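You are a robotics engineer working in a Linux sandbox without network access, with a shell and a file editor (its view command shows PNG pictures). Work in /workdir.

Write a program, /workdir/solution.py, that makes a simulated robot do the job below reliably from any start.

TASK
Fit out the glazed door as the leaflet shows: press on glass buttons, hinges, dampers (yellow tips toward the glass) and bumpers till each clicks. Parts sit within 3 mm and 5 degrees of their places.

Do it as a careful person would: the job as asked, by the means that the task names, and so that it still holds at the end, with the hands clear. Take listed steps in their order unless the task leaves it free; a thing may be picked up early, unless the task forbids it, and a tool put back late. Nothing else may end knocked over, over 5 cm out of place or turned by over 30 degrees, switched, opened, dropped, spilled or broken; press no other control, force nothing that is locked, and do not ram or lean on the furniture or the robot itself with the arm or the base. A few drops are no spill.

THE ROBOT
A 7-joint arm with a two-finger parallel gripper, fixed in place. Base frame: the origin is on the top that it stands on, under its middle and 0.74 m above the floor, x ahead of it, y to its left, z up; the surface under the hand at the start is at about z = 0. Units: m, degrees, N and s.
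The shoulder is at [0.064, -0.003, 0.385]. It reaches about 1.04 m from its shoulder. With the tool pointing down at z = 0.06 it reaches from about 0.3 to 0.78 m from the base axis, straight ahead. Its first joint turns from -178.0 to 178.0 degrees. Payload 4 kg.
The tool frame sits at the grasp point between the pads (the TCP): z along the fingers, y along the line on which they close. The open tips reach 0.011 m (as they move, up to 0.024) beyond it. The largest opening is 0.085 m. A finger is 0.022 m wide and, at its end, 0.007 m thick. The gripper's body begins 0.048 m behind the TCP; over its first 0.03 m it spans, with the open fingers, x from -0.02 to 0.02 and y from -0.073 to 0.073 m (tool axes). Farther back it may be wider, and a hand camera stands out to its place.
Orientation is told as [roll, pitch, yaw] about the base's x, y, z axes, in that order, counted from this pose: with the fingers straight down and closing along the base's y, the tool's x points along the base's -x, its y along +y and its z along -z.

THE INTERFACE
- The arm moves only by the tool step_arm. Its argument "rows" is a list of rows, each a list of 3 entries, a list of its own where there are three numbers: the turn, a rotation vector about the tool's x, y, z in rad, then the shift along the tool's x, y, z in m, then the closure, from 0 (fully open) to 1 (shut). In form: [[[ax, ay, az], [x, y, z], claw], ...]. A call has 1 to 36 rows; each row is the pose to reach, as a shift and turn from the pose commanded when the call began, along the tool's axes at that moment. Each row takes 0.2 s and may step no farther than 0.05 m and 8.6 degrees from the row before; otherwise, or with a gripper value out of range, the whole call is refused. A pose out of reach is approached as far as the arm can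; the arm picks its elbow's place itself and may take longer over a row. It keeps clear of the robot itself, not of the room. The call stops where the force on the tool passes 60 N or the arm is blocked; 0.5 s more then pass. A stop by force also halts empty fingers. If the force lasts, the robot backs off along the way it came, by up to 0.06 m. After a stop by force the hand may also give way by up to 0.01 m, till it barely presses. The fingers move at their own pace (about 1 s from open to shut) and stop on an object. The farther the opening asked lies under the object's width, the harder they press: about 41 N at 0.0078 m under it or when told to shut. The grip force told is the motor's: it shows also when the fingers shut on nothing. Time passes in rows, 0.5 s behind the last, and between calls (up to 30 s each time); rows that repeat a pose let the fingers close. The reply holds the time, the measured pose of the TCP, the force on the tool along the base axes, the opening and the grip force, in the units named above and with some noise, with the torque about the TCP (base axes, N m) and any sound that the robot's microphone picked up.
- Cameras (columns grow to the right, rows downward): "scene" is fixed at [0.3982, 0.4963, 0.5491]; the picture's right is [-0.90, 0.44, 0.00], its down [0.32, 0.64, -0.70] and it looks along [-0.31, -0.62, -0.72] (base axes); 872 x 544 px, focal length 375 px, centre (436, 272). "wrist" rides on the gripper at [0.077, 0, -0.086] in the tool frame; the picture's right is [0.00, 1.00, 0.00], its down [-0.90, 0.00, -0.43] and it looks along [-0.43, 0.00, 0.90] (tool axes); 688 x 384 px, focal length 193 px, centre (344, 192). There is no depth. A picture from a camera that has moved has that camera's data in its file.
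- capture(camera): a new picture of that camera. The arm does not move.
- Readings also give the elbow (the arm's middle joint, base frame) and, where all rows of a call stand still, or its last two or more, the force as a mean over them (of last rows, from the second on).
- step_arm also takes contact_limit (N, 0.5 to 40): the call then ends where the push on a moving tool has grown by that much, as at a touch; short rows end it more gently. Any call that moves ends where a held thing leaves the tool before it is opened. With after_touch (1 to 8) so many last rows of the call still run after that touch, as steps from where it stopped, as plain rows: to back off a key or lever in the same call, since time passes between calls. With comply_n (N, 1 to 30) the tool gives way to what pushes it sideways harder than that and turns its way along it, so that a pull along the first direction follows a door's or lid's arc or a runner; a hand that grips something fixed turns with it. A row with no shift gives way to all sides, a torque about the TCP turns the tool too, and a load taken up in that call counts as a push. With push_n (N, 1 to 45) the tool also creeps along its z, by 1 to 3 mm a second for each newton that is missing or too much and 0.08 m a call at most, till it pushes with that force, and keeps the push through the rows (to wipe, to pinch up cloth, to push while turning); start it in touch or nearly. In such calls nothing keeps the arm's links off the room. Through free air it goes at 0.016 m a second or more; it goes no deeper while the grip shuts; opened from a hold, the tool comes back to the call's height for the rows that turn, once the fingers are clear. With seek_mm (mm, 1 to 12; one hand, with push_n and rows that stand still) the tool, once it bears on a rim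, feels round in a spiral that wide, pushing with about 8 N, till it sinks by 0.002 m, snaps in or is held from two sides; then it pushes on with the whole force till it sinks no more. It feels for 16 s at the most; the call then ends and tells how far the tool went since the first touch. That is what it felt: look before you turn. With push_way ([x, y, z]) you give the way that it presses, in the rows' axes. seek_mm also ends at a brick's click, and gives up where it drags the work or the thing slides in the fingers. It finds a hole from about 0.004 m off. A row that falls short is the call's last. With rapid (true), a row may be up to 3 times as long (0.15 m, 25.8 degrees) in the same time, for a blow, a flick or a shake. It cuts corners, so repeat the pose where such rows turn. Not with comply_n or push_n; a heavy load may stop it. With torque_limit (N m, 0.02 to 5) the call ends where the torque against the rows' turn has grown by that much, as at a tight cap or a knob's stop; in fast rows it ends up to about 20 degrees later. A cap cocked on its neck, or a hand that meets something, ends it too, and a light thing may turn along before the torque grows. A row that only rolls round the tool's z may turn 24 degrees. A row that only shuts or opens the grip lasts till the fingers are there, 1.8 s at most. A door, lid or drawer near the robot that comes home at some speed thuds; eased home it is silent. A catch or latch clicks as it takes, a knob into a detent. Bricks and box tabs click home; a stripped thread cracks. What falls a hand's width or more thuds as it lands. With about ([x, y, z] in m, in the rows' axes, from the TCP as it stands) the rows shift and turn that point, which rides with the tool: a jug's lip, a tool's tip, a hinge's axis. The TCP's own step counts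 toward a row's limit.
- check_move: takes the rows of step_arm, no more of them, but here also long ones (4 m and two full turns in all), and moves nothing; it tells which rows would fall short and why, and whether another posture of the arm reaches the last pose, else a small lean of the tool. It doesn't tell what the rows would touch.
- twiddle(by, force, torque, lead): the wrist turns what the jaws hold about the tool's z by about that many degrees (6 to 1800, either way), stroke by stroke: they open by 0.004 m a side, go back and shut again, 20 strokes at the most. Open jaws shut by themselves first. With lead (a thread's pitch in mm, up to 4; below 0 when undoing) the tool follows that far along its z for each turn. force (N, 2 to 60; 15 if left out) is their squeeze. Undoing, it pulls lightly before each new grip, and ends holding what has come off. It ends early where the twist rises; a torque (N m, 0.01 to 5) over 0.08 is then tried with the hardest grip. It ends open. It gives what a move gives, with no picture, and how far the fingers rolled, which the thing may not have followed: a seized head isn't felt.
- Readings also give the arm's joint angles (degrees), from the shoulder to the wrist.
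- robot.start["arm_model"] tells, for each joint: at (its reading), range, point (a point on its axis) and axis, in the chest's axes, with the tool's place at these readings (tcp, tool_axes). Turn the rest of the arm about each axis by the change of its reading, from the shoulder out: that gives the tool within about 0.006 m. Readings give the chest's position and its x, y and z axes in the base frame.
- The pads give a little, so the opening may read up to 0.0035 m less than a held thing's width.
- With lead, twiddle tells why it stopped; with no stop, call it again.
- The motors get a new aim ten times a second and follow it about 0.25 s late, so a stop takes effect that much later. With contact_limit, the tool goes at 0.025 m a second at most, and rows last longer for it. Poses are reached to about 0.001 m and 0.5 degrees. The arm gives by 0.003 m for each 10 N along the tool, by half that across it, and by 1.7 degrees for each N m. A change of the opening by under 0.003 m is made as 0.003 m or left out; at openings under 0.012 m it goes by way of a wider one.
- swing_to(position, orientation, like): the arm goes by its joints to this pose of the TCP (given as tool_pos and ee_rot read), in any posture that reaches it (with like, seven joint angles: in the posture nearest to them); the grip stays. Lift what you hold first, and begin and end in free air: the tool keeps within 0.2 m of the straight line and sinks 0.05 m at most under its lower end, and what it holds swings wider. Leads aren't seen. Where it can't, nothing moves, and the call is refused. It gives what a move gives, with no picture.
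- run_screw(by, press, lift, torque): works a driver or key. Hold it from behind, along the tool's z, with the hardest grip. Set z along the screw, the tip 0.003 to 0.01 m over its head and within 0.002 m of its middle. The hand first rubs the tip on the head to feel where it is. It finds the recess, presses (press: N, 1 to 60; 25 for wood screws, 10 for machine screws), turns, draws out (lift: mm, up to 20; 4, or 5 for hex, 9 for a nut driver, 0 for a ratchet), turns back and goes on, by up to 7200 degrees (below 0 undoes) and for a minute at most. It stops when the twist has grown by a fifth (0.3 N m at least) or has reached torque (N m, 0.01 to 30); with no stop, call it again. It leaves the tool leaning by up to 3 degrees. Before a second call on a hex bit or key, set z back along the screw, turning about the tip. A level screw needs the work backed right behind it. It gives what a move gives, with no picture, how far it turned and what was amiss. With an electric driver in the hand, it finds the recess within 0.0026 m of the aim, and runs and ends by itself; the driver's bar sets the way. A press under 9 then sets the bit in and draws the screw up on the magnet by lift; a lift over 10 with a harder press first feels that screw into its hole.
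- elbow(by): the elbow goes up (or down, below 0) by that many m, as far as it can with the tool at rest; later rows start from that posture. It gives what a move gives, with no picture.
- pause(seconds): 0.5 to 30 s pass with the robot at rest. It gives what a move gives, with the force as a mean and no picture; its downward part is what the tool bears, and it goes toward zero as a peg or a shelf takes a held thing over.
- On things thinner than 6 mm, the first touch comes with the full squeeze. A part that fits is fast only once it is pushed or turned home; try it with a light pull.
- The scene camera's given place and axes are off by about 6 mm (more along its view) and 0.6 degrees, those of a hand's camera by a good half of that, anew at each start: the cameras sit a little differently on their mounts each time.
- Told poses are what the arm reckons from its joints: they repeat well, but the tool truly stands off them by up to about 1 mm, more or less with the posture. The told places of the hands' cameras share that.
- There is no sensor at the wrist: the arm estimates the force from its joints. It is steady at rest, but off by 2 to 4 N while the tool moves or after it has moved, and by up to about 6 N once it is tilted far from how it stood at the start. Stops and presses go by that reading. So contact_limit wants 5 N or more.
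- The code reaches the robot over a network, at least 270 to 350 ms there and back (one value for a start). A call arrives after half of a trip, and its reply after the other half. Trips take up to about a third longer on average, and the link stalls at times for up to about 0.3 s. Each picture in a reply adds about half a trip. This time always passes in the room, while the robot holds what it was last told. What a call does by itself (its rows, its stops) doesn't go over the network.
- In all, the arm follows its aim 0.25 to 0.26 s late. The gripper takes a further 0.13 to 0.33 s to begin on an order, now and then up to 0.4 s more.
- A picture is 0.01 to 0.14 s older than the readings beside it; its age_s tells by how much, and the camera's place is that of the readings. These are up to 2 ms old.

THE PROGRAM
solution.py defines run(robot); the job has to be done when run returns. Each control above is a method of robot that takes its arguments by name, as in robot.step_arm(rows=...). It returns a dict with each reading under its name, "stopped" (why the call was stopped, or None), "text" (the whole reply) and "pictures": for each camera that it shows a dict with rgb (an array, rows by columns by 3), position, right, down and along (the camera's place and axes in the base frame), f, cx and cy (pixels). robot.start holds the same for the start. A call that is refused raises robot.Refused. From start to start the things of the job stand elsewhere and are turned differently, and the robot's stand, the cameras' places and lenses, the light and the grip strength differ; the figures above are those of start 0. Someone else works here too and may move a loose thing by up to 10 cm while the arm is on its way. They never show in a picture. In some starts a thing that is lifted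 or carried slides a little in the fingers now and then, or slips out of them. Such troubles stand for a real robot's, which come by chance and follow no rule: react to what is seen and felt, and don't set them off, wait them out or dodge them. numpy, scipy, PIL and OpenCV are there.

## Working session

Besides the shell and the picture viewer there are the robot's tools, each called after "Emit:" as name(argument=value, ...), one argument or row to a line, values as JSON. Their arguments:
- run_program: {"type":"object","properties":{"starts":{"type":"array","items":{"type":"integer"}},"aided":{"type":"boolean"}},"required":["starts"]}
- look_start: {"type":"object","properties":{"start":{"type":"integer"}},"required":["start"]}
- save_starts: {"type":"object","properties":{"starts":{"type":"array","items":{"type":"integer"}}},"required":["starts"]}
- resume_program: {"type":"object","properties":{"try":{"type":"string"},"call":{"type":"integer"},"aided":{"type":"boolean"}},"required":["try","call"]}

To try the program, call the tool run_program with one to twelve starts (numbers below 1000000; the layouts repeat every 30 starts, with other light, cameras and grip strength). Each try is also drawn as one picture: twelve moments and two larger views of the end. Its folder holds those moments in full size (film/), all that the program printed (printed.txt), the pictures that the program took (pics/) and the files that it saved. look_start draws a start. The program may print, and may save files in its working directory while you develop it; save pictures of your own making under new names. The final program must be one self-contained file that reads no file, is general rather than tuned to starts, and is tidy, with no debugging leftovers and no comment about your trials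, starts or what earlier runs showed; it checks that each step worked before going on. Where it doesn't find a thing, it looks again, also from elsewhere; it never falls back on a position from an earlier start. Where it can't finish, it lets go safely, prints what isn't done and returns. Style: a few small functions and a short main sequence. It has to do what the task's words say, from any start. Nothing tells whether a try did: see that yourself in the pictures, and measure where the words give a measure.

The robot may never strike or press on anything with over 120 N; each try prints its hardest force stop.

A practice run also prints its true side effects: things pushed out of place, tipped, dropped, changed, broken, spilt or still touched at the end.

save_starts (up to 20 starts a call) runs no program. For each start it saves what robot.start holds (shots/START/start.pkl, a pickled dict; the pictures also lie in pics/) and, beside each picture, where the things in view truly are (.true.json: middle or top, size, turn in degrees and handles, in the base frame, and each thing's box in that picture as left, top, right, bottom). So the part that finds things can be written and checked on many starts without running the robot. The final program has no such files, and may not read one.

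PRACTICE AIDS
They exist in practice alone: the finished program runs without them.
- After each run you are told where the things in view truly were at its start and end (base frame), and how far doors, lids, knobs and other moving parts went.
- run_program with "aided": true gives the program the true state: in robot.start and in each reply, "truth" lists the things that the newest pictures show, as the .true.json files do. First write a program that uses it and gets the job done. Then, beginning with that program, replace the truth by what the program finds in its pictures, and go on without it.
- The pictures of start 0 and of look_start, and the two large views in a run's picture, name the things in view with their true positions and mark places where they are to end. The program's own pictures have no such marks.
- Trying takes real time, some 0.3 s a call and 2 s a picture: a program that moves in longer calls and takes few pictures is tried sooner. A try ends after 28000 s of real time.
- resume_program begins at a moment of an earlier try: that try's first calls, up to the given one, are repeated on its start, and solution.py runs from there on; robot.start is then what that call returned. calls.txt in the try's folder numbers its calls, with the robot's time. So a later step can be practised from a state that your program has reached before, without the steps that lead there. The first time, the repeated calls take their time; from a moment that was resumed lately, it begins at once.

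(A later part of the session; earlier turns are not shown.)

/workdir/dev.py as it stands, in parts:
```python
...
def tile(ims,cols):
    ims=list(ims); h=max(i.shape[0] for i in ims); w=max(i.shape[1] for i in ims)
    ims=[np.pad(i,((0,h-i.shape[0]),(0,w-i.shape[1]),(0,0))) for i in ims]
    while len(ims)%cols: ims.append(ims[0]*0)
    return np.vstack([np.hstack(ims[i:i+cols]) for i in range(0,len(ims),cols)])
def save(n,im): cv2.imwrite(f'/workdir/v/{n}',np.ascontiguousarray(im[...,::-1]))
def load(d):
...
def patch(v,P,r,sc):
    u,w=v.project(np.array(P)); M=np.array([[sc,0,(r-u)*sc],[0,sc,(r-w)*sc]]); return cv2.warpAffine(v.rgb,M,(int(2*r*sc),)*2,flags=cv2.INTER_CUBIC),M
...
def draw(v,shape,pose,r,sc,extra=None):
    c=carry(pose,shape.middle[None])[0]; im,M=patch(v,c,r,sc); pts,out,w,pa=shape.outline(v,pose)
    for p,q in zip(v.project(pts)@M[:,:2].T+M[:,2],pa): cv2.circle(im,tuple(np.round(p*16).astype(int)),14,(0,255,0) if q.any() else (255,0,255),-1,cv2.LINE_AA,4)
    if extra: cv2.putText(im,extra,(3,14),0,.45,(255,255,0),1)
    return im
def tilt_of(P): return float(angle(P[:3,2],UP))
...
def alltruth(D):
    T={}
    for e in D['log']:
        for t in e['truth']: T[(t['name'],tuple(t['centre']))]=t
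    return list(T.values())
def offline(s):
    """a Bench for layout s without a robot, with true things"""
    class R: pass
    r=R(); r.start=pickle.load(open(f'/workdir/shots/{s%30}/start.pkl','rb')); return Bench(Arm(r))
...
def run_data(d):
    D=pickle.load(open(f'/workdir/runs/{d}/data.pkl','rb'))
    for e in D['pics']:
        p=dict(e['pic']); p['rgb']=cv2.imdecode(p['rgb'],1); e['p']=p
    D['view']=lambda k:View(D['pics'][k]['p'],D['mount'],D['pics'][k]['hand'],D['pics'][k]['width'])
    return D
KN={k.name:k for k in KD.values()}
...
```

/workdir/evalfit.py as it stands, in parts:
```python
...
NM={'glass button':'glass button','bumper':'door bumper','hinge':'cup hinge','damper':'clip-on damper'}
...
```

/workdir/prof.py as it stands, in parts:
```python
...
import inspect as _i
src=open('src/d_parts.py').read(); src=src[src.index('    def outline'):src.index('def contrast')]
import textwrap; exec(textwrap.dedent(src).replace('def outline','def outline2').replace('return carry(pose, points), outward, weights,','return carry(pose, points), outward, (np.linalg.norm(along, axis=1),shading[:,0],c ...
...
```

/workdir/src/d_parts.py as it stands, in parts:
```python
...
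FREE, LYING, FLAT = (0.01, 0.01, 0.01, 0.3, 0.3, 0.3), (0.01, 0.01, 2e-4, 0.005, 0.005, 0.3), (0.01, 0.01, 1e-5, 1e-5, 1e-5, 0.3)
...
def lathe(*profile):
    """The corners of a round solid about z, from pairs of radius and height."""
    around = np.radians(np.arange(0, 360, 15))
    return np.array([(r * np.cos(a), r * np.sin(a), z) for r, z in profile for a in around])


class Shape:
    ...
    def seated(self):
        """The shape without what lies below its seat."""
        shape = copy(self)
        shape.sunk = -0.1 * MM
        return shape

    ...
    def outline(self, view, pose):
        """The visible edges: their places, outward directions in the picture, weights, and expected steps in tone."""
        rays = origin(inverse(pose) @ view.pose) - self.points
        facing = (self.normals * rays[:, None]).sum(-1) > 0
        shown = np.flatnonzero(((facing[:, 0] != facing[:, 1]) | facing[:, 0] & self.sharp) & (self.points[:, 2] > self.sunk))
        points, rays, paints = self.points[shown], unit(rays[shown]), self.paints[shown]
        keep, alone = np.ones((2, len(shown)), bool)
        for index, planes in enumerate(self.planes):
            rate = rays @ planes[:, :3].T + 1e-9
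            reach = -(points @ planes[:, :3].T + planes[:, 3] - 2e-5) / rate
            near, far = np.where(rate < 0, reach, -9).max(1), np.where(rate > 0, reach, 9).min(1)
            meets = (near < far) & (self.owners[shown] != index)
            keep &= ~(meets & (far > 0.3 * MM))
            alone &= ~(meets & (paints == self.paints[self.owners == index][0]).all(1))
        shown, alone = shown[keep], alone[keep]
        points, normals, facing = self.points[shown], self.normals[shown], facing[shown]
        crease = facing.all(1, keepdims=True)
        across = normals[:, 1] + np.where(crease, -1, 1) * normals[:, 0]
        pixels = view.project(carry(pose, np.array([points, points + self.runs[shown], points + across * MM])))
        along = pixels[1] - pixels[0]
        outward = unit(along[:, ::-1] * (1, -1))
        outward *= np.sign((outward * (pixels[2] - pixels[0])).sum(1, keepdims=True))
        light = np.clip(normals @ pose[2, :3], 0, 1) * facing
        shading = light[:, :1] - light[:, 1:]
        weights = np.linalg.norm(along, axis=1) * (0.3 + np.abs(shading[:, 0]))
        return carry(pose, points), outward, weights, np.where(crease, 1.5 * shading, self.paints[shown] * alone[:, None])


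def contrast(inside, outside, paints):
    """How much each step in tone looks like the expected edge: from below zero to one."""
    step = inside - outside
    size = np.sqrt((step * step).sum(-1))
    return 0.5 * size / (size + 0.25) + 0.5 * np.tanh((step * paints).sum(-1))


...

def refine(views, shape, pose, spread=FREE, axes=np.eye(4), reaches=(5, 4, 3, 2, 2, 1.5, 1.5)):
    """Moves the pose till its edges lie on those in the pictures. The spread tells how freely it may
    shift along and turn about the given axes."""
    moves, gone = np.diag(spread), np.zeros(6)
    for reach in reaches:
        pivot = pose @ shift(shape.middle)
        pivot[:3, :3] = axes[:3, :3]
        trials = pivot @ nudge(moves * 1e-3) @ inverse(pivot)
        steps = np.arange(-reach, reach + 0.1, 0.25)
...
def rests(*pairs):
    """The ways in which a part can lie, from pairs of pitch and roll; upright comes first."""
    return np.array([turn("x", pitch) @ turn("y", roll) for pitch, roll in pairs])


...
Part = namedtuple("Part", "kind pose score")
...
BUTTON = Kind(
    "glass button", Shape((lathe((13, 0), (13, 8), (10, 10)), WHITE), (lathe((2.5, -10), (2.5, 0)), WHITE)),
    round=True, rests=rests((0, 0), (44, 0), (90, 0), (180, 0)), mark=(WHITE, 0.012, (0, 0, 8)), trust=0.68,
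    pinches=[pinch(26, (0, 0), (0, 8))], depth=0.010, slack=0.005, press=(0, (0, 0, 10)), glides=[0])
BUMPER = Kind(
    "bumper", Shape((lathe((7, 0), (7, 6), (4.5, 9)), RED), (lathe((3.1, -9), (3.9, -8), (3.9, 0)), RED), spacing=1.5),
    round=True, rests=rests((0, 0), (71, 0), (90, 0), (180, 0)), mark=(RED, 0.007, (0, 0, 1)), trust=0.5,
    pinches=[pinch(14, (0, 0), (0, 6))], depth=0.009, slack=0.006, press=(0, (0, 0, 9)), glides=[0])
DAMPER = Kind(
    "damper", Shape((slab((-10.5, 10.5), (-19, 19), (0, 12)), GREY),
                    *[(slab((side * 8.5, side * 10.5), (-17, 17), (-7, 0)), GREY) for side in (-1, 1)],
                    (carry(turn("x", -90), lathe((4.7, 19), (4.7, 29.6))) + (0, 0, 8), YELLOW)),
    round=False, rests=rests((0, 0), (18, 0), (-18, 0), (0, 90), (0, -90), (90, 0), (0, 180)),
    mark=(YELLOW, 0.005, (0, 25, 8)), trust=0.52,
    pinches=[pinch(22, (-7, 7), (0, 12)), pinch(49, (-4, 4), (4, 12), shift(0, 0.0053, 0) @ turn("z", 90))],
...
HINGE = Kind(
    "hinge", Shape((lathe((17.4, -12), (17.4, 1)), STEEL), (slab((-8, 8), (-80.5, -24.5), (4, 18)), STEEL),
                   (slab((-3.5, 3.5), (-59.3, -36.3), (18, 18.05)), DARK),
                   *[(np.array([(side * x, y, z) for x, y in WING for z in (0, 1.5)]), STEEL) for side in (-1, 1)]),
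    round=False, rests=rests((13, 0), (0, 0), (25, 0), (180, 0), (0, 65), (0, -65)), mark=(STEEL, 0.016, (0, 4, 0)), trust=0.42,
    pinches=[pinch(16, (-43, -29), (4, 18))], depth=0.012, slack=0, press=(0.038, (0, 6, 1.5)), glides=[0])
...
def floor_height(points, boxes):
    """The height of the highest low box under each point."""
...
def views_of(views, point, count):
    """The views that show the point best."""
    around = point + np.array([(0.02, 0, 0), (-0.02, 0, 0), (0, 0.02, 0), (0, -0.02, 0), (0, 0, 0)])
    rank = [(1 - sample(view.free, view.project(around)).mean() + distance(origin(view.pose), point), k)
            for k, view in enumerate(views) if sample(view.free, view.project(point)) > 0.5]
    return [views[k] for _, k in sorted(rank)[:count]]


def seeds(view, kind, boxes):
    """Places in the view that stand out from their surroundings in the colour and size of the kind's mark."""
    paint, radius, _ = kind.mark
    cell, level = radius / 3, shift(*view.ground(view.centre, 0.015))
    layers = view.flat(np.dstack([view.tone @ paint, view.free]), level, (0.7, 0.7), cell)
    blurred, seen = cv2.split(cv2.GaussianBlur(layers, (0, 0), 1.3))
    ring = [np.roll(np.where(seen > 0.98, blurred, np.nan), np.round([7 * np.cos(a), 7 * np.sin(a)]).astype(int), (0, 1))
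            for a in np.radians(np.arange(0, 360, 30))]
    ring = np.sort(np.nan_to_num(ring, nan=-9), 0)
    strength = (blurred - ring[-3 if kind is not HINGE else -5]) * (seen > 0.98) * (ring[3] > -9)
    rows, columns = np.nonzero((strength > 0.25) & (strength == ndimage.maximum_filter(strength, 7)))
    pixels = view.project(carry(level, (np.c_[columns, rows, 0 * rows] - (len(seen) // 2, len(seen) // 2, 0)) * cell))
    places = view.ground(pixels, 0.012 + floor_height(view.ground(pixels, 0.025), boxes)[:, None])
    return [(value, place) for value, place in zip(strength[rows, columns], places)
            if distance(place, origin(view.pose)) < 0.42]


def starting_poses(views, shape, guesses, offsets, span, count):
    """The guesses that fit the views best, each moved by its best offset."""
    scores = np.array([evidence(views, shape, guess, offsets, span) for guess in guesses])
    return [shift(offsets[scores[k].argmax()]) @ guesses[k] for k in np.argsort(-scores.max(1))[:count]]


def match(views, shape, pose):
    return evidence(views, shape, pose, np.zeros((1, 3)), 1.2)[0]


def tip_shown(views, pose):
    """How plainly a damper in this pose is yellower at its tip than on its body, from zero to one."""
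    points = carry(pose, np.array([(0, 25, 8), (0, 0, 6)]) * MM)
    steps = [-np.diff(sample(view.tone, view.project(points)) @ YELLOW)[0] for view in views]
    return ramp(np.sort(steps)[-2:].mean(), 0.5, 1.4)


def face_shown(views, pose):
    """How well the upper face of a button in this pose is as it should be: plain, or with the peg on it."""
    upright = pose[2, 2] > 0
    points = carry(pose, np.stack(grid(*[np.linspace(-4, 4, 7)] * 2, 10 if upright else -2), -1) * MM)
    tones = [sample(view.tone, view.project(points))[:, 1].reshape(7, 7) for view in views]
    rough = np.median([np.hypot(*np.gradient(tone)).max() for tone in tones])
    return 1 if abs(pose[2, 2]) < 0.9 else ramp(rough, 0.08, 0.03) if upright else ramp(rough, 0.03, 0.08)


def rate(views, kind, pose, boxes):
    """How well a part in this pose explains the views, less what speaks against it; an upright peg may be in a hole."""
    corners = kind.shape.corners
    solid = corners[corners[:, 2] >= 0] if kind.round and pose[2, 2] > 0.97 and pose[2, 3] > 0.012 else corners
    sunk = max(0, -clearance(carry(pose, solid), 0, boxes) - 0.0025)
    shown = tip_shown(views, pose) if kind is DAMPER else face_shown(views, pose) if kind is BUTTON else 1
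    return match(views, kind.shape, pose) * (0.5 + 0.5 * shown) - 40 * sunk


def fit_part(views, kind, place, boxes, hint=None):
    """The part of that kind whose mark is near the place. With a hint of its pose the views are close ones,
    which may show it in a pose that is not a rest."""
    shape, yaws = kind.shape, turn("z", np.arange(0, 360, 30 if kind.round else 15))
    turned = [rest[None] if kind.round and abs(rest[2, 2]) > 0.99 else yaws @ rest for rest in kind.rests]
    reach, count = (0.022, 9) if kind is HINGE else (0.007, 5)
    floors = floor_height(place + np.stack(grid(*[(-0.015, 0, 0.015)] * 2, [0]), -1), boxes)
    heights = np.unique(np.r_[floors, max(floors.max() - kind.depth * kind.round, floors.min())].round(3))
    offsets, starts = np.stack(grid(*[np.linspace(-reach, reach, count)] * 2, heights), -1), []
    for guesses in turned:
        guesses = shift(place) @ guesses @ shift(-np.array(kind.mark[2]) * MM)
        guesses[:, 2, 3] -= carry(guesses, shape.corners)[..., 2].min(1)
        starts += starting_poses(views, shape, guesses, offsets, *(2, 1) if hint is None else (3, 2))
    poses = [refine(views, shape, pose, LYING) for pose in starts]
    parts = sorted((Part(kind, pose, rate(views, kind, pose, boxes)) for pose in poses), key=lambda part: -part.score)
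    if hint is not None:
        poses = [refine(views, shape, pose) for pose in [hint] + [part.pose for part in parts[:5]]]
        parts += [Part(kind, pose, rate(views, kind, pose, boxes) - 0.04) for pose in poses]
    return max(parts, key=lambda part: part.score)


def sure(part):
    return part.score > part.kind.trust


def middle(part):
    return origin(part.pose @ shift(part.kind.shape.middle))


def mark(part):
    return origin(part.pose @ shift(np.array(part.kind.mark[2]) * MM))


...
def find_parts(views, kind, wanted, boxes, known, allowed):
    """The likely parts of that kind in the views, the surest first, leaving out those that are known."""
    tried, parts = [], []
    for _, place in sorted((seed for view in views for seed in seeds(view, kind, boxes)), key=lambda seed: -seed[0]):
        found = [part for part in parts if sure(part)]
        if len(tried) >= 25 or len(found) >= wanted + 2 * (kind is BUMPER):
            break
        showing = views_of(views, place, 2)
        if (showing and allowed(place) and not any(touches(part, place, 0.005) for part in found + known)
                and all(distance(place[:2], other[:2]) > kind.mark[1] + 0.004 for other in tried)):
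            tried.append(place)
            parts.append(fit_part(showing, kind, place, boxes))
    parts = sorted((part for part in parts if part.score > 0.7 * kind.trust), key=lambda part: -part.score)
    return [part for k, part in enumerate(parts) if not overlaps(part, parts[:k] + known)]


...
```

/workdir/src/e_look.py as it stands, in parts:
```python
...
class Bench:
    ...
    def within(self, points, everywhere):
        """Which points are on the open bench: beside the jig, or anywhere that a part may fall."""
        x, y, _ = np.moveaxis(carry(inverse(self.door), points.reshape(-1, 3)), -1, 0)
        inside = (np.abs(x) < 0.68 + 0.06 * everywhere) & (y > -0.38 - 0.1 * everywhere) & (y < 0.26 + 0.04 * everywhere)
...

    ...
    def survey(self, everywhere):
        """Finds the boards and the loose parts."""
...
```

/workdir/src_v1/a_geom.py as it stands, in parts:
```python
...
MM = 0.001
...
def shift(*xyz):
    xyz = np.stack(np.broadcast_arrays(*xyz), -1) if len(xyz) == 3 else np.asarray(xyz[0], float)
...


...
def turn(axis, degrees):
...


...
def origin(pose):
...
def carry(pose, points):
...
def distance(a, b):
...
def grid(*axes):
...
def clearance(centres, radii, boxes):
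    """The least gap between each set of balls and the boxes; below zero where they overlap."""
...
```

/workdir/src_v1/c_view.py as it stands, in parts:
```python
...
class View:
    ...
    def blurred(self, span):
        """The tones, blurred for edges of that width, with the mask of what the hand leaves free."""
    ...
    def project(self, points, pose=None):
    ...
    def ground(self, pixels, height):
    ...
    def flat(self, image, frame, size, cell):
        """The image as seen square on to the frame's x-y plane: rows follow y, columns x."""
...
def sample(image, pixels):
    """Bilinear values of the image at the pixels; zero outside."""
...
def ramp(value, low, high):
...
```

```bash
cd /workdir && cat > ed.py <<'E'
def sub(f,a,b):
    f='/workdir/'+f; s=open(f).read(); assert s.count(a)==1,(f,s.count(a),a); open(f,'w').write(s.replace(a,b))
def between(f,a,b,new):
    f='/workdir/'+f; s=open(f).read(); i=s.index(a); j=s.index(b,i) if b else len(s); open(f,'w').write(s[:i]+new+s[j:])
E
python - <<'E'
from ed import *
f='src/d_parts.py'
sub(f,"weights = np.linalg.norm(along, axis=1) * (0.3 + np.abs(shading[:, 0]))","weights = np.linalg.norm(along, axis=1) * (np.where(alone & ~crease[:, 0], 0.6, 0.06) + 0.6 * np.abs(shading[:, 0]))")
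between(f,"def contrast(","def refine(",'''def contrast(tones, paints):
    """How much each spot looks like the expected edge, from the tones on its four sides: up to one, and zero by chance."""
    step = tones[0] - tones[1]
    across, along = (step ** 2).sum(-1), ((tones[2] - tones[3]) ** 2).sum(-1)
    return 0.85 * (across - along) / (across + along + 0.01) + 0.15 * np.tanh((step * paints).sum(-1))


def evidence(views, shape, pose, offsets, span):
    """How well the shape's edges fit the pictures, for each offset of the pose; span is the edges' blur in pixels."""
    total, weight = 0, 1e-6
    for view in views:
        points, outward, weights, paints = shape.outline(view, pose)
        every = slice(None, None, 1 + len(points) // 60 if len(offsets) > 1 else 1)
        pixels, outward = view.project(points[every] + offsets[:, None]), outward[every] * span
        along = outward[:, ::-1] * (1, -1)
        tones = sample(view.blurred(span), pixels + np.array([-outward, outward, -along, along])[:, None])
        seen = weights[every] / weights[every].sum() * (np.minimum(tones[0, ..., 3], tones[1, ..., 3]) > 0.95)
        total = total + (seen * contrast(tones[..., :3], paints[every])).sum(-1)
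        weight = weight + np.maximum(seen.sum(-1), 0.6)
    return total / weight


''')
between(f,"def tip_shown(","def face_shown(",'''def hues(views, pose, corners):
    """By how much red exceeds green, and green blue, at these corners in each view."""
    tones = np.array([sample(view.tone, view.project(carry(pose, corners * MM))) for view in views])
    return tones[..., 0] - tones[..., 1], tones[..., 1] - tones[..., 2]


def tip_shown(views, pose):
    """How much of the tip of a damper in this pose is yellow."""
    _, yellow = hues(views, pose, carry(turn("x", -90), lathe((3.3, 21), (3.3, 28))) + (0, 0, 8))
    return ramp(yellow, 0.4, 0.7).mean()


def head_shown(views, pose):
    """How much of the head of a bumper in this pose is reddish brown."""
    red, yellow = hues(views, pose, lathe((5, 1), (5, 6)))
    return (ramp(red, 0.05, 0.25) * ramp(yellow, 0.9, 0.6)).mean()


''')
between(f,"def rate(","def sure(",'''def rate(views, kind, pose, boxes):
    """How well a part in this pose explains the views, less what speaks against it; an upright peg may be in a hole."""
    def sunk(corners):
        return max(0, -clearance(carry(pose, corners), 0, boxes) - 0.0025)

    shape, doubt = kind.shape, 40 * sunk(kind.shape.corners)
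    if kind.round and pose[2, 2] > 0.97 and pose[2, 3] > 0.012 and doubt > 0.1:
        shape, doubt = shape.seated(), 0.1 + 40 * sunk(shape.corners[shape.corners[:, 2] >= 0])
    shown = {BUTTON.name: face_shown, DAMPER.name: tip_shown, BUMPER.name: head_shown}.get(kind.name, lambda *_: 1)
    return match(views, shape, pose) * (0.5 + 0.5 * shown(views, pose)) - doubt


def fit_part(views, kind, place, boxes, hint=None):
    """The part of that kind whose mark is near the place. With a hint of its pose the views are close ones,
    which may show it in a pose that is not a rest."""
    shape, yaws = kind.shape, turn("z", np.arange(0, 360, 30 if kind.round else 15))
    turned = [rest[None] if kind.round and abs(rest[2, 2]) > 0.99 else yaws @ rest for rest in kind.rests]
    reach, count = (0.022, 9) if kind is HINGE else (0.007, 5)
    floors = floor_height(place + np.stack(grid(*[(-0.015, 0, 0.015)] * 2, [0]), -1), boxes)
    heights = np.unique(np.r_[floors, max(floors.max() - kind.depth * kind.round, floors.min())].round(3))
    starts = []
    for guesses, levels in product(turned, [heights] if hint is None else heights):
        offsets = np.stack(grid(*[np.linspace(-reach, reach, count)] * 2, levels), -1)
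        guesses = shift(place) @ guesses @ shift(-np.array(kind.mark[2]) * MM)
        guesses[:, 2, 3] -= carry(guesses, shape.corners)[..., 2].min(1)
        starts += starting_poses(views, shape, guesses, offsets, *(2, 1) if hint is None else (3, 2))
    poses = [refine(views, shape, pose, LYING) for pose in starts]
    parts = sorted((Part(kind, pose, rate(views, kind, pose, boxes)) for pose in poses), key=lambda part: -part.score)
    if hint is not None:
        poses = [refine(views, shape, pose) for pose in [hint] + [part.pose for part in parts[:5]]]
        parts += [Part(kind, pose, rate(views, kind, pose, boxes) - 0.04) for pose in poses]
    return max(parts, key=lambda part: part.score)


''')
sub(f,"trust=0.68","trust=0.55"); sub(f,"trust=0.5,","trust=0.45,"); sub(f,"trust=0.52","trust=0.42"); sub(f,"(0, 4, 0)), trust=0.42","(0, 4, 0)), trust=0.4")
sub(f,"rests((0, 0), (71, 0), (90, 0), (180, 0))","rests((0, 0), (71, 0), (90, 0), (134, 0), (180, 0))")
sub(f,"len(found) >= wanted + 2 * (kind is BUMPER)","len(found) >= wanted")
E
cat > evalsv.py <<'E'
from dev import *
# survey on recorded views: every seed that is tried, with its score and whether a true part is there
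from evalfit import NM
def sets(names):
    for d in names:
        if d.startswith(('010','011')):
            D=load('/workdir/runs/'+d); yield d,D['door'],D['survey'],alltruth(D)
        else:
            D=run_data(d); e=[e for e in D['ev'] if e['what']=='scan'][0]
            T={(t['name'],tuple(t['centre'])):t for n in e['pics'] for t in D['pics'][n]['truth'] or []}
            yield d,D['door'],[D['view'](n) for n in e['pics']],list(T.values())
R={}
for d,door,views,T in sets(sys.argv[1:]):
    b=offline(0); b.door=door; b.scan=lambda *a:views; t0=time.time(); b.survey(False); line=f'{d} {time.time()-t0:.0f}s '
    for k in KN.values():
        TT=[t for t in T if t['name']==NM[k.name]]; P=[p for p in b.loose if p.kind is k]; tol={'hinge':.012,'damper':.008}.get(k.name,.008)
        g=[max([p.score for p in P if distance(middle(p)[:2],t['centre'][:2])<tol],default=0) for t in TT]
        f=[p.score for p in P if all(distance(middle(p)[:2],t['centre'][:2])>=tol for t in TT)]
        line+=f"| {k.name[-6:]} {np.round(g,2)} F{np.round(f,2)} "
    print(line,flush=True)
E
export OMP_NUM_THREADS=1; (python evalsv.py 010_start35 010_start47 011_start30 011_start32 011_start34 011_start36 011_start39 026_start2 026_start3 025_start1 > o1.txt 2>&1 &); time python evalsv.py 011_start43 011_start45 011_start49 011_start53 011_start54 011_start56 011_start58 026_start7 026_start8 025_start9 > o2.txt 2>&1; sleep 10; cat o1.txt o2.txt
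```

```text
010_start35 15s | button [0.72 0.96 0.88 0.93] F[] | bumper [0.44 0.49] F[0.35] | hinge [0.65 0.68] F[] | damper [0.67 0.7 ] F[] 
010_start47 7s | button [0.94 0.87 0.84 0.93] F[] | bumper [0.63 0.57] F[] | hinge [0.   0.55] F[0.44] | damper [0.61 0.67] F[] 
011_start30 9s | button [0.95 0.94 0.78 0.94] F[0.43] | bumper [0.66 0.64] F[] | hinge [0.   0.67] F[] | damper [0.57 0.61] F[] 
011_start32 6s | button [0.92 0.73 0.83 0.9 ] F[0.5  0.49 0.43] | bumper [0.51 0.56] F[] | hinge [0.57 0.68] F[] | damper [0.7  0.64] F[] 
011_start34 8s | button [0.68 0.95 0.92 0.92] F[] | bumper [0.65 0.63] F[] | hinge [0.58 0.66] F[] | damper [0.54 0.7 ] F[] 
011_start36 6s | button [0.83 0.9  0.89 0.95] F[] | bumper [0.67 0.69] F[] | hinge [0.57 0.57] F[] | damper [0.7  0.46] F[] 
011_start39 7s | button [0.96 0.95 0.82 0.93] F[0.4] | bumper [0.61 0.59] F[] | hinge [0.58 0.54] F[] | damper [0.7  0.78] F[] 
026_start2 10s | button [0.91 0.94 0.95 0.96] F[0.4] | bumper [0.6 0.7] F[] | hinge [0.51 0.63] F[] | damper [0.66 0.65] F[] 
026_start3 10s | button [0.95 0.81 0.91 0.96] F[] | bumper [0.69 0.71] F[] | hinge [0.69 0.71] F[] | damper [0.7  0.75] F[] 
025_start1 27s | button [0.92 0.91 0.9  0.96] F[0.42] | bumper [0.65 0.64] F[] | hinge [0.7  0.56] F[0.28] | damper [0.58 0.41] F[] 
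011_start43 17s | button [0.94 0.93 0.94 0.82] F[] | bumper [0.4  0.65] F[0.43 0.33] | hinge [0.62 0.67] F[0.33] | damper [0.72 0.67] F[] 
011_start45 16s | button [0.   0.96 0.94 0.79] F[0.42 0.39] | bumper [0.36 0.56] F[] | hinge [0.64 0.56] F[] | damper [0.67 0.63] F[] 
011_start49 11s | button [0.9  0.93 0.9  0.87] F[] | bumper [0.48 0.75] F[] | hinge [0.63 0.35] F[0.54 0.39] | damper [0.53 0.71] F[] 
011_start53 8s | button [0.93 0.92 0.85 0.85] F[] | bumper [0.47 0.54] F[] | hinge [0.53 0.55] F[0.29] | damper [0.61 0.65] F[] 
011_start54 12s | button [0.78 0.72 0.94 0.88] F[] | bumper [0.37 0.65] F[] | hinge [0.57 0.57] F[] | damper [0.63 0.78] F[] 
011_start56 10s | button [0.85 0.   0.94 0.85] F[0.42 0.39] | bumper [0.64 0.52] F[0.39] | hinge [0.55 0.67] F[] | damper [0.53 0.64] F[] 
011_start58 9s | button [0.74 0.73 0.73 0.92] F[0.42 0.39] | bumper [0.57 0.67] F[] | hinge [0.53 0.43] F[] | damper [0.63 0.72] F[] 
026_start7 13s | button [0.88 0.96 0.95 0.92] F[] | bumper [0.61 0.54] F[] | hinge [0.63 0.59] F[] | damper [0.57 0.63] F[] 
026_start8 11s | button [0.92 0.91 0.82 0.82] F[0.42 0.41] | bumper [0.62 0.58] F[] | hinge [0.63 0.6 ] F[] | damper [0.64 0.66] F[] 
025_start9 18s | button [0.95 0.95 0.95 0.96] F[] | bumper [0.59 0.61] F[] | hinge [0.6 0. ] F[0.5  0.31] | damper [0.81 0.77] F[] 
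real	2m13.228s
user	2m10.942s
sys	0m2.036s
```

```bash
cd /workdir && cat > evalsv2.py <<'E'
from dev import *
from evalfit import NM
exec(open('evalsv.py').read().split('R={}')[0]); ims=[]
for d,door,views,T in sets(sys.argv[1:]):
    b=offline(0); b.door=door; b.scan=lambda *a:views; b.survey(False)
    for k in KN.values():
        TT=[t for t in T if t['name']==NM[k.name]]; P=[p for p in b.loose if p.kind is k]; tol={'hinge':.012,'damper':.008}.get(k.name,.008); r={'hinge':60,'damper':36}.get(k.name,24)
        for t in TT:
            g=max([p.score for p in P if distance(middle(p)[:2],t['centre'][:2])<tol],default=0)
            if g<k.trust:
                p=min(P,key=lambda p:distance(middle(p),t['centre'])); print(d,k.name,t['centre'],t['tilt'],t['yaw'],round(g,2),middle(p),tilt_of(p.pose),p.score)
                pose=p.pose if distance(middle(p),t['centre'])<.05 else shift(t['centre'])
                ims+=[draw(v,k.shape,pose,r,130/r,f"{d[-7:]} {p.score:.2f}") for v in (views_of(views,np.array(t['centre']),2)*2)[:2]]
save(os.environ.get('O','a.png'),tile(ims,6))
E
export OMP_NUM_THREADS=1; (O=b.png python evalsv2.py 010_start47 011_start30 025_start9 025_start1 > o1.txt 2>&1 &); python evalsv2.py 011_start45 011_start49 011_start56 011_start43 011_start54; sleep 5; cat o1.txt
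```

```text
011_start45 glass button [0.514, -0.483, 0.01] 0 154.0 0 [ 0.396 -0.522  0.01 ] 0.023542418136914725 0.9391353740130666
011_start45 bumper [0.215, -0.428, 0.007] 90 -42.0 0.36 [ 0.215 -0.429  0.009] 133.99425160888975 0.36172976721171274
011_start49 hinge [0.392, 0.174, 0.017] 20 66.0 0.35 [0.395 0.173 0.022] 179.82088597373792 0.3526827425054454
011_start56 glass button [0.063, -0.173, 0.01] 0 -22.0 0 [ 0.38  -0.138  0.009] 0.028451171598566322 0.848605901488024
011_start43 bumper [0.545, -0.237, 0.007] 90 85.0 0.4 [ 0.543 -0.241  0.008] 0.004834336594849531 0.4030033652448395
011_start54 bumper [0.317, -0.478, 0.007] 90 -65.0 0.37 [ 0.317 -0.473  0.007] 70.98644470988397 0.3660697465867381
010_start47 hinge [0.105, 0.433, 0.014] 29 -143.0 0 [0.106 0.451 0.028] 65.07030167228403 0.43638202080281896
011_start30 hinge [0.049, 0.295, 0.023] 0 -45.0 0 [0.003 0.391 0.011] 13.109325015551308 0.6666345960548604
025_start9 hinge [0.34, 0.245, 0.019] 13 86.0 0 [0.147 0.342 0.011] 12.730762255886853 0.5963516012837065
025_start1 damper [0.353, 0.14, 0.014] 16 158.0 0.41 [0.351 0.139 0.009] 0.04602382577022116 0.4060378193165211
```

View /workdir/v/a.png

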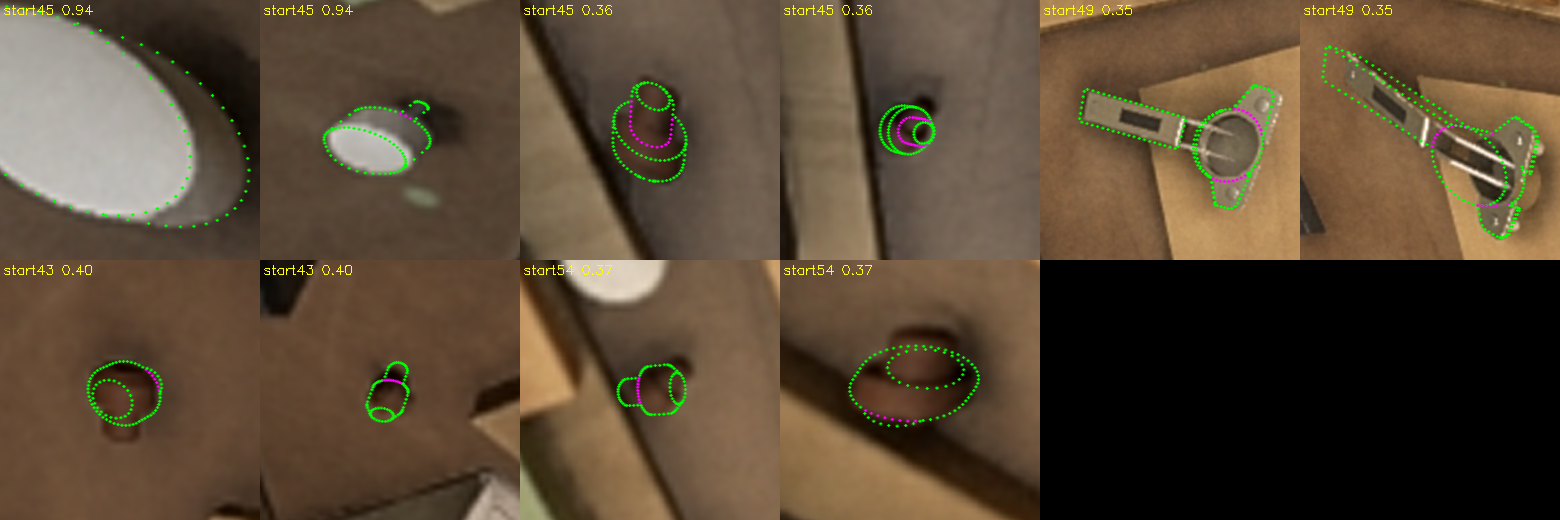

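View /workdir/v/b.png

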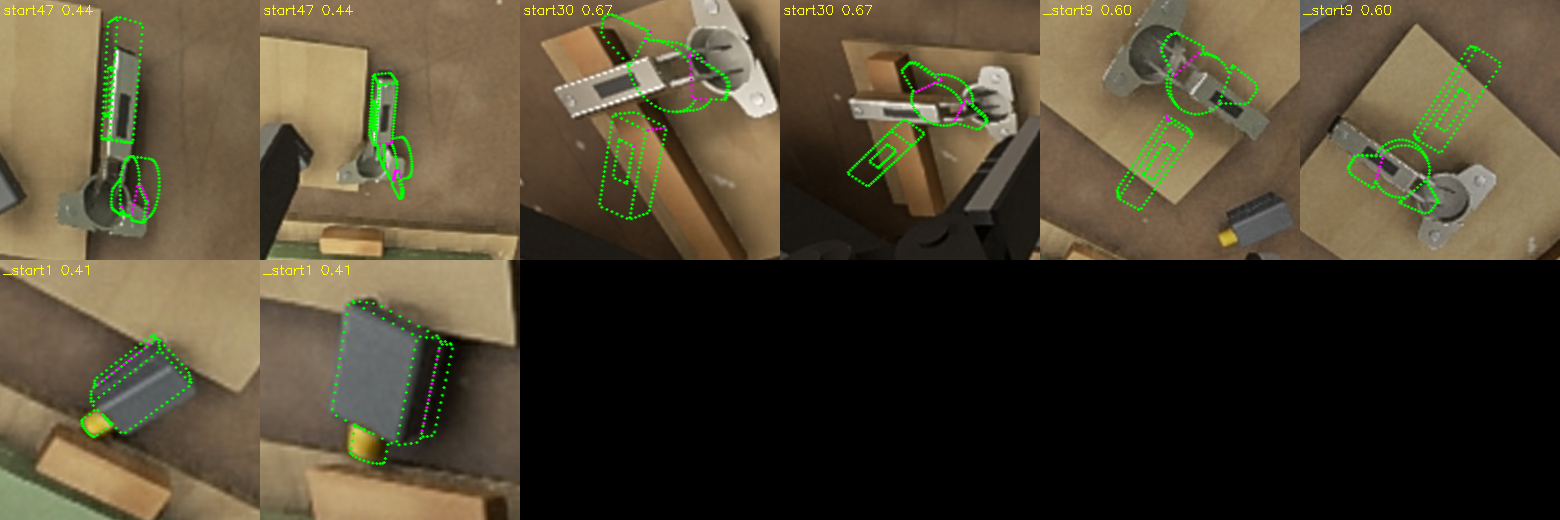

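```bash
cd /workdir && python - <<'E'
from ed import *
f='src/d_parts.py'
sub(f,"(25, 0), (180, 0), (0, 65), (0, -65))","(25, 0), (13, 25), (13, -25), (180, 0))")
E
cat > t.py <<'E'
from dev import *
from evalfit import NM
exec(open('evalsv.py').read().split('R={}')[0]); ims=[]
for (d,door,views,T),(k,c) in zip(sets(['011_start45','011_start56','011_start30','025_start9','011_start49']),[(BUTTON,(0.514, -0.483, 0.01)),(BUTTON,(0.063, -0.173, 0.01)),(HINGE,(0.049, 0.295, 0.023)),(HINGE,(0.34, 0.245, 0.019)),(HINGE,(0.392, 0.174, 0.017))]):
    b=offline(0); b.door=door; b.scan=lambda *a:views; b.survey(False); c=np.array(c)
    print(d,[(middle(p).round(3),round(p.score,2),round(tilt_of(p.pose))) for p in b.loose if p.kind is k],b.within(c,False),[origin(x[0]) for x in b.boards])
    S=sorted([s for v in views for s in seeds(v,k,b.floors())],key=lambda s:-s[0]); print('  seeds',[(i,round(float(s),2),(p-c).round(3)) for i,(s,p) in enumerate(S) if distance(p[:2],c[:2])<(.05 if k is HINGE else .015)][:4])
    for v in views_of(views,c,2): ims.append(patch(v,c,70,1.8)[0])
    for p in b.loose:
        if p.kind is HINGE is k and all(distance(middle(p),t['centre'])>.02 for t in T): ims+=[draw(v,k.shape,p.pose,70,1.8,f'{d[-2:]} {p.score:.2f}') for v in views_of(views,mark(p),2)]
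save('a.png',tile(ims,6))
E
OMP_NUM_THREADS=1 python t.py
```

```text
011_start45 [(array([ 0.363, -0.639,  0.01 ]), np.float64(0.96), 0), (array([ 0.396, -0.522,  0.01 ]), np.float64(0.94), 0), (array([ 0.051, -0.478,  0.01 ]), np.float64(0.79), 0), (array([0.328, 0.1  , 0.017]), np.float64(0.42), 44), (array([0.206, 0.239, 0.013]), np.float64(0.39), 90)] [ True] [array([ 0.235, -0.526,  0.009]), array([0.235, 0.135, 0.004]), array([0.16 , 0.136, 0.016])]
  seeds []
011_start56 [(array([ 0.357, -0.347,  0.009]), np.float64(0.94), 0), (array([ 0.492, -0.161,  0.009]), np.float64(0.85), 0), (array([ 0.38 , -0.138,  0.009]), np.float64(0.85), 0), (array([0.389, 0.563, 0.009]), np.float64(0.42), 0), (array([0.29 , 0.39 , 0.016]), np.float64(0.39), 44)] [ True] [array([ 0.286, -0.225,  0.008]), array([0.293, 0.412, 0.003]), array([0.218, 0.41 , 0.015])]
  seeds []
011_start30 [(array([0.003, 0.391, 0.011]), np.float64(0.67), 13)] [ True] [array([ 0.572, -0.169,  0.008]), array([0.106, 0.297, 0.003]), array([0.053, 0.244, 0.015])]
  seeds [(2, 1.42, array([-0.022, -0.025,  0.012])), (11, 1.13, array([ 0.041,  0.012, -0.004])), (13, 1.08, array([ 0.013,  0.046, -0.004]))]
025_start9 [(array([0.147, 0.342, 0.011]), np.float64(0.6), 13), (array([0.338, 0.245, 0.019]), np.float64(0.57), 13)] [ True] [array([ 0.284, -0.425,  0.008]), array([0.282, 0.259, 0.003]), array([0.208, 0.271, 0.015])]
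  seeds [(50, 0.91, array([-0.046,  0.018,  0.   ])), (52, 0.89, array([-0.047, -0.015,  0.   ])), (87, 0.7, array([-0.015, -0.008,  0.   ])), (93, 0.65, array([0.001, 0.   , 0.   ]))]
011_start49 [(array([0.162, 0.376, 0.011]), np.float64(0.63), 13), (array([ 0.025, -0.145,  0.013]), np.float64(0.44), 28)] [ True] [array([ 0.317, -0.413,  0.008]), array([0.296, 0.218, 0.003]), array([0.221, 0.214, 0.015])]
  seeds [(41, 0.69, array([-0.047, -0.001,  0.002])), (42, 0.68, array([-0.031,  0.025,  0.002])), (43, 0.67, array([-0.026,  0.009,  0.002])), (57, 0.51, array([ 0.016, -0.002,  0.002]))]
```

View /workdir/v/a.png

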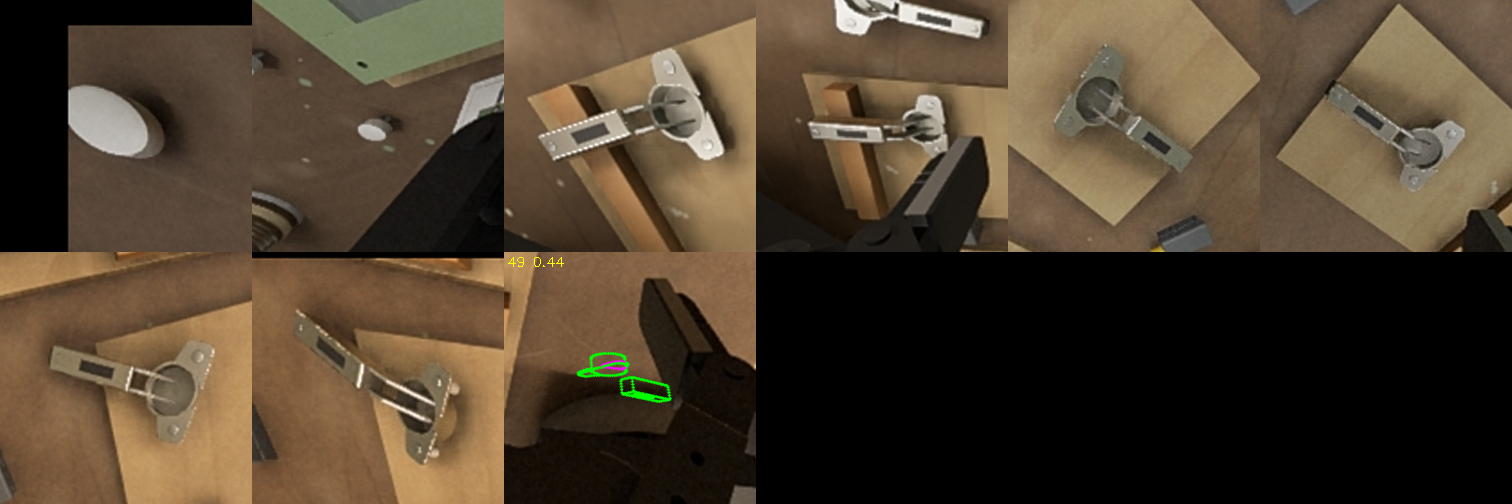

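```bash
cd /workdir && cat > t.py <<'E'
from dev import *
from evalfit import NM
exec(open('evalsv.py').read().split('R={}')[0])
def busy(view,eps,sig):
    cell, level = 0.0016, shift(*view.ground(view.centre, 0.015))
    tone=view.blurred(1.2)
    x,y=(cv2.Sobel(tone[...,:3],-1,*o)/8 for o in((1,0),(0,1)))
    free=cv2.erode(view.free,np.ones((7,7)),borderValue=0)
    M=np.dstack([(x*x).sum(-1),(y*y).sum(-1),(x*y).sum(-1)]); M*=(free/(M[...,0]+M[...,1]+eps))[...,None]
    xx,yy,xy=cv2.split(cv2.GaussianBlur(view.flat(M,level,(.7,.7),cell),(0,0),sig/cell))
    s=(xx+yy)/2-np.hypot((xx-yy)/2,xy)
    rows,columns=np.nonzero((s>.03)&(s==ndimage.maximum_filter(s,15)))
    P=carry(level,(np.c_[columns,rows,0*rows]-(len(s)//2,len(s)//2,0))*cell)
    return [(v,p) for v,p in zip(s[rows,columns],P) if distance(p,origin(view.pose))<.42]
N='010_start35 010_start47 011_start30 011_start32 011_start34 011_start36 011_start39 026_start2 026_start3 025_start1 011_start43 011_start45 011_start49 011_start53 011_start54 011_start56 011_start58 026_start7 026_start8 025_start9'.split()
for d,door,views,T in sets(N):
    b=offline(0); b.door=door; line=d
    H=[np.array(t['centre'])+.03*turn('z',t['yaw'])[:3,1] for t in T if t['name']=='cup hinge']; O=[t['centre'] for t in T if t['name'] in('glass button','clip-on damper')]
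    for eps,sig in((.002,.012),(.005,.012),(.005,.017),(.015,.012)):
        S=sorted([s for v in views for s in busy(v,eps,sig)],key=lambda s:-s[0]); K=[]
        for s,p in S:
            if b.within(p,False) and all(distance(p[:2],o[:2])>.018 for o in O) and all(distance(p,q)>.02 for _,q in K): K.append((s,p))
        line+=' |'
        for h in H:
            i=next((i for i,(s,p) in enumerate(K) if distance(p[:2],h[:2])<.022),None); line+=f' {i} {K[i][0]:.2f} {distance(K[i][1][:2],h[:2])*1e3:.0f}mm' if i is not None else ' none'
    print(line,flush=True)
E
OMP_NUM_THREADS=1 python t.py
```

```text
010_start35 | 5 0.34 15mm 1 0.35 12mm | 3 0.29 16mm 0 0.30 9mm | 1 0.27 9mm 3 0.27 3mm | 1 0.22 16mm 0 0.23 6mm
010_start47 | 0 0.39 19mm 1 0.39 4mm | 1 0.33 19mm 0 0.34 3mm | 1 0.29 19mm 0 0.29 4mm | 1 0.25 19mm 0 0.28 3mm
011_start30 | 2 0.35 7mm 14 0.26 11mm | 1 0.31 7mm 10 0.23 10mm | 1 0.26 7mm 7 0.20 8mm | 0 0.25 7mm 6 0.19 10mm
011_start32 | 0 0.41 8mm 4 0.32 11mm | 0 0.35 8mm 2 0.28 11mm | 0 0.30 6mm 2 0.24 7mm | 0 0.27 7mm 1 0.23 12mm
011_start34 | 0 0.42 8mm 3 0.40 5mm | 0 0.38 8mm 3 0.35 4mm | 0 0.35 10mm 3 0.32 6mm | 0 0.32 9mm 3 0.28 5mm
011_start36 | 0 0.39 20mm 1 0.39 18mm | 0 0.34 20mm 1 0.34 18mm | 0 0.32 16mm 1 0.28 18mm | 0 0.26 21mm 1 0.26 18mm
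011_start39 | 1 0.36 10mm 0 0.37 10mm | 0 0.33 10mm 1 0.32 11mm | 0 0.28 8mm 1 0.27 8mm | 0 0.28 10mm 1 0.24 11mm
026_start2 | 1 0.39 5mm 4 0.37 17mm | 0 0.35 5mm 4 0.31 5mm | 0 0.31 3mm 1 0.28 5mm | 0 0.29 5mm 3 0.24 11mm
026_start3 | 0 0.42 12mm 14 0.30 7mm | 0 0.38 12mm 8 0.26 8mm | 0 0.34 14mm 1 0.27 20mm | 0 0.31 12mm 1 0.22 16mm
025_start1 | 4 0.38 14mm 1 0.42 9mm | 3 0.35 18mm 1 0.38 11mm | 2 0.30 15mm 1 0.35 10mm | 3 0.29 15mm 0 0.30 9mm
011_start43 | 0 0.39 9mm 1 0.37 14mm | 0 0.34 10mm 1 0.34 14mm | 0 0.31 11mm 1 0.28 15mm | 1 0.28 10mm 0 0.29 14mm
011_start45 | 4 0.33 10mm 0 0.40 12mm | 3 0.27 10mm 0 0.35 12mm | 1 0.25 10mm 0 0.31 14mm | 5 0.19 12mm 0 0.27 14mm
011_start49 | 0 0.40 17mm 1 0.35 10mm | 0 0.35 13mm 1 0.30 11mm | 0 0.32 12mm 1 0.25 7mm | 0 0.30 3mm 1 0.21 10mm
011_start53 | 1 0.39 6mm 14 0.28 19mm | 0 0.34 6mm 13 0.22 19mm | 0 0.31 8mm 11 0.19 3mm | 0 0.27 8mm 13 0.15 15mm
011_start54 | 0 0.43 8mm 2 0.32 12mm | 0 0.40 6mm 3 0.26 11mm | 0 0.35 7mm 1 0.24 6mm | 0 0.35 6mm 3 0.19 9mm
011_start56 | 8 0.30 15mm 0 0.43 13mm | 7 0.26 15mm 0 0.39 13mm | 5 0.23 7mm 0 0.36 5mm | 7 0.20 15mm 0 0.33 12mm
011_start58 | 5 0.32 9mm 13 0.27 9mm | 4 0.27 10mm 11 0.23 9mm | 2 0.25 6mm 5 0.22 13mm | 3 0.21 12mm 9 0.19 12mm
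026_start7 | 1 0.42 22mm 13 0.33 15mm | 1 0.38 8mm 10 0.27 15mm | 1 0.35 9mm 14 0.22 1mm | 2 0.33 8mm 11 0.19 6mm
026_start8 | 1 0.41 4mm 2 0.40 5mm | 0 0.38 4mm 1 0.37 5mm | 1 0.32 5mm 0 0.33 3mm | 1 0.31 4mm 0 0.33 3mm
025_start9 | 5 0.33 17mm 0 0.40 7mm | 4 0.28 17mm 0 0.35 8mm | 3 0.24 12mm 0 0.29 11mm | 5 0.21 2mm 0 0.26 8mm
```

```bash
cd /workdir && python - <<'E'
from ed import *
f='src/d_parts.py'
between(f,"def seeds(","def starting_poses(",'''def blobs(view, flatten, paint):
    """How much each spot of the flattened view has more of the paint than the ring around it."""
    blurred, seen = cv2.split(cv2.GaussianBlur(flatten(np.dstack([view.tone @ paint, view.free])), (0, 0), 1.3))
    ring = [np.roll(np.where(seen > 0.98, blurred, -9), np.round([7 * np.cos(a), 7 * np.sin(a)]).astype(int), (0, 1))
            for a in np.radians(np.arange(0, 360, 30))]
    ring = np.sort(ring, 0)
    return (blurred - ring[-3]) * (seen > 0.98) * (ring[3] > -9)


def tangles(view, flatten):
    """How densely edges run in all directions round each spot of the flattened view; bare steel has no steady colour."""
    x, y = (cv2.Sobel(view.blurred(1.2)[..., :3], -1, *order) / 8 for order in ((1, 0), (0, 1)))
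    moments = np.dstack([(x * x).sum(-1), (y * y).sum(-1), (x * y).sum(-1)])
    moments *= (cv2.erode(view.free, np.ones((7, 7)), borderValue=0) / (moments[..., 0] + moments[..., 1] + 0.005))[..., None]
    xx, yy, xy = cv2.split(cv2.GaussianBlur(flatten(cv2.GaussianBlur(moments, (0, 0), 2)), (0, 0), 2.8))
    return xx + yy - np.hypot(xx - yy, 2 * xy)


def seeds(view, kind, boxes):
    """Places in the view that look like the kind's mark, and how strongly."""
    paint, radius, _ = kind.mark
    cell, level = radius / 3, shift(*view.ground(view.centre, 0.015))
    flatten = partial(view.flat, frame=level, size=(0.7, 0.7), cell=cell)
    strength = tangles(view, flatten) if kind is HINGE else blobs(view, flatten, paint)
    rows, columns = np.nonzero((strength > 0.25) & (strength == ndimage.maximum_filter(strength, 7)))
    pixels = view.project(carry(level, (np.c_[columns, rows, 0 * rows] - (len(strength) // 2, len(strength) // 2, 0)) * cell))
    places = view.ground(pixels, 0.012 + floor_height(view.ground(pixels, 0.025), boxes)[:, None])
    return [(value, place) for value, place in zip(strength[rows, columns], places)
            if distance(place, origin(view.pose)) < 0.42]


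''')
sub(f,"weight = weight + np.maximum(seen.sum(-1), 0.6)","weight = weight + np.maximum(seen.sum(-1), 0.75)")
E
export OMP_NUM_THREADS=1; (python evalsv.py 010_start35 010_start47 011_start30 011_start32 011_start34 011_start36 011_start39 026_start2 026_start3 025_start1 > o1.txt 2>&1 &); time python evalsv.py 011_start43 011_start45 011_start49 011_start53 011_start54 011_start56 011_start58 026_start7 026_start8 025_start9 > o2.txt 2>&1; sleep 10; cat o1.txt o2.txt
```

```text
010_start35 11s | button [0.72 0.96 0.88 0.93] F[] | bumper [0.44 0.49] F[0.35] | hinge [0.65 0.68] F[] | damper [0.67 0.7 ] F[] 
010_start47 7s | button [0.94 0.87 0.84 0.93] F[] | bumper [0.63 0.57] F[] | hinge [0.61 0.55] F[] | damper [0.61 0.67] F[] 
011_start30 12s | button [0.95 0.94 0.78 0.94] F[0.43] | bumper [0.66 0.64] F[] | hinge [0.63 0.67] F[0.31 0.28] | damper [0.57 0.61] F[] 
011_start32 8s | button [0.92 0.67 0.83 0.9 ] F[0.5  0.49 0.43] | bumper [0.51 0.56] F[] | hinge [0.57 0.64] F[] | damper [0.7  0.64] F[] 
011_start34 8s | button [0.68 0.95 0.92 0.92] F[] | bumper [0.65 0.63] F[] | hinge [0.58 0.66] F[] | damper [0.54 0.7 ] F[] 
011_start36 6s | button [0.83 0.9  0.89 0.95] F[] | bumper [0.67 0.69] F[] | hinge [0.45 0.57] F[] | damper [0.7  0.46] F[] 
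011_start39 7s | button [0.96 0.95 0.82 0.93] F[0.4] | bumper [0.61 0.59] F[] | hinge [0.58 0.54] F[] | damper [0.7  0.78] F[] 
026_start2 10s | button [0.91 0.94 0.95 0.96] F[0.4] | bumper [0.6 0.7] F[] | hinge [0.51 0.63] F[] | damper [0.66 0.65] F[] 
026_start3 8s | button [0.95 0.81 0.91 0.96] F[] | bumper [0.69 0.71] F[] | hinge [0.69 0.71] F[] | damper [0.7  0.75] F[] 
025_start1 24s | button [0.92 0.91 0.9  0.96] F[0.42] | bumper [0.65 0.64] F[] | hinge [0.7  0.56] F[] | damper [0.58 0.41] F[] 
011_start43 12s | button [0.94 0.93 0.94 0.82] F[] | bumper [0.4  0.65] F[0.43 0.33] | hinge [0.62 0.67] F[] | damper [0.72 0.67] F[] 
011_start45 12s | button [0.   0.96 0.94 0.79] F[0.42 0.39] | bumper [0.36 0.56] F[] | hinge [0.64 0.56] F[] | damper [0.67 0.63] F[] 
011_start49 25s | button [0.9  0.93 0.9  0.87] F[] | bumper [0.48 0.75] F[] | hinge [0.63 0.31] F[0.28] | damper [0.53 0.71] F[] 
011_start53 6s | button [0.93 0.92 0.85 0.85] F[] | bumper [0.47 0.54] F[] | hinge [0.53 0.  ] F[0.41] | damper [0.61 0.65] F[] 
011_start54 12s | button [0.78 0.7  0.94 0.88] F[] | bumper [0.37 0.65] F[] | hinge [0.57 0.57] F[] | damper [0.63 0.78] F[] 
011_start56 10s | button [0.85 0.   0.94 0.85] F[0.42 0.39] | bumper [0.64 0.52] F[0.39] | hinge [0.44 0.67] F[] | damper [0.53 0.64] F[] 
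011_start58 11s | button [0.74 0.73 0.73 0.92] F[0.42] | bumper [0.57 0.67] F[] | hinge [0.49 0.51] F[0.31 0.29] | damper [0.63 0.72] F[] 
026_start7 19s | button [0.88 0.96 0.95 0.92] F[] | bumper [0.61 0.54] F[] | hinge [0.63 0.59] F[] | damper [0.57 0.63] F[] 
026_start8 8s | button [0.92 0.91 0.82 0.82] F[0.42 0.41] | bumper [0.62 0.58] F[] | hinge [0.63 0.6 ] F[] | damper [0.64 0.66] F[] 
025_start9 13s | button [0.95 0.95 0.95 0.96] F[] | bumper [0.59 0.61] F[] | hinge [0.6  0.57] F[] | damper [0.81 0.77] F[] 
real	2m15.829s
user	2m14.171s
sys	0m1.777s
```

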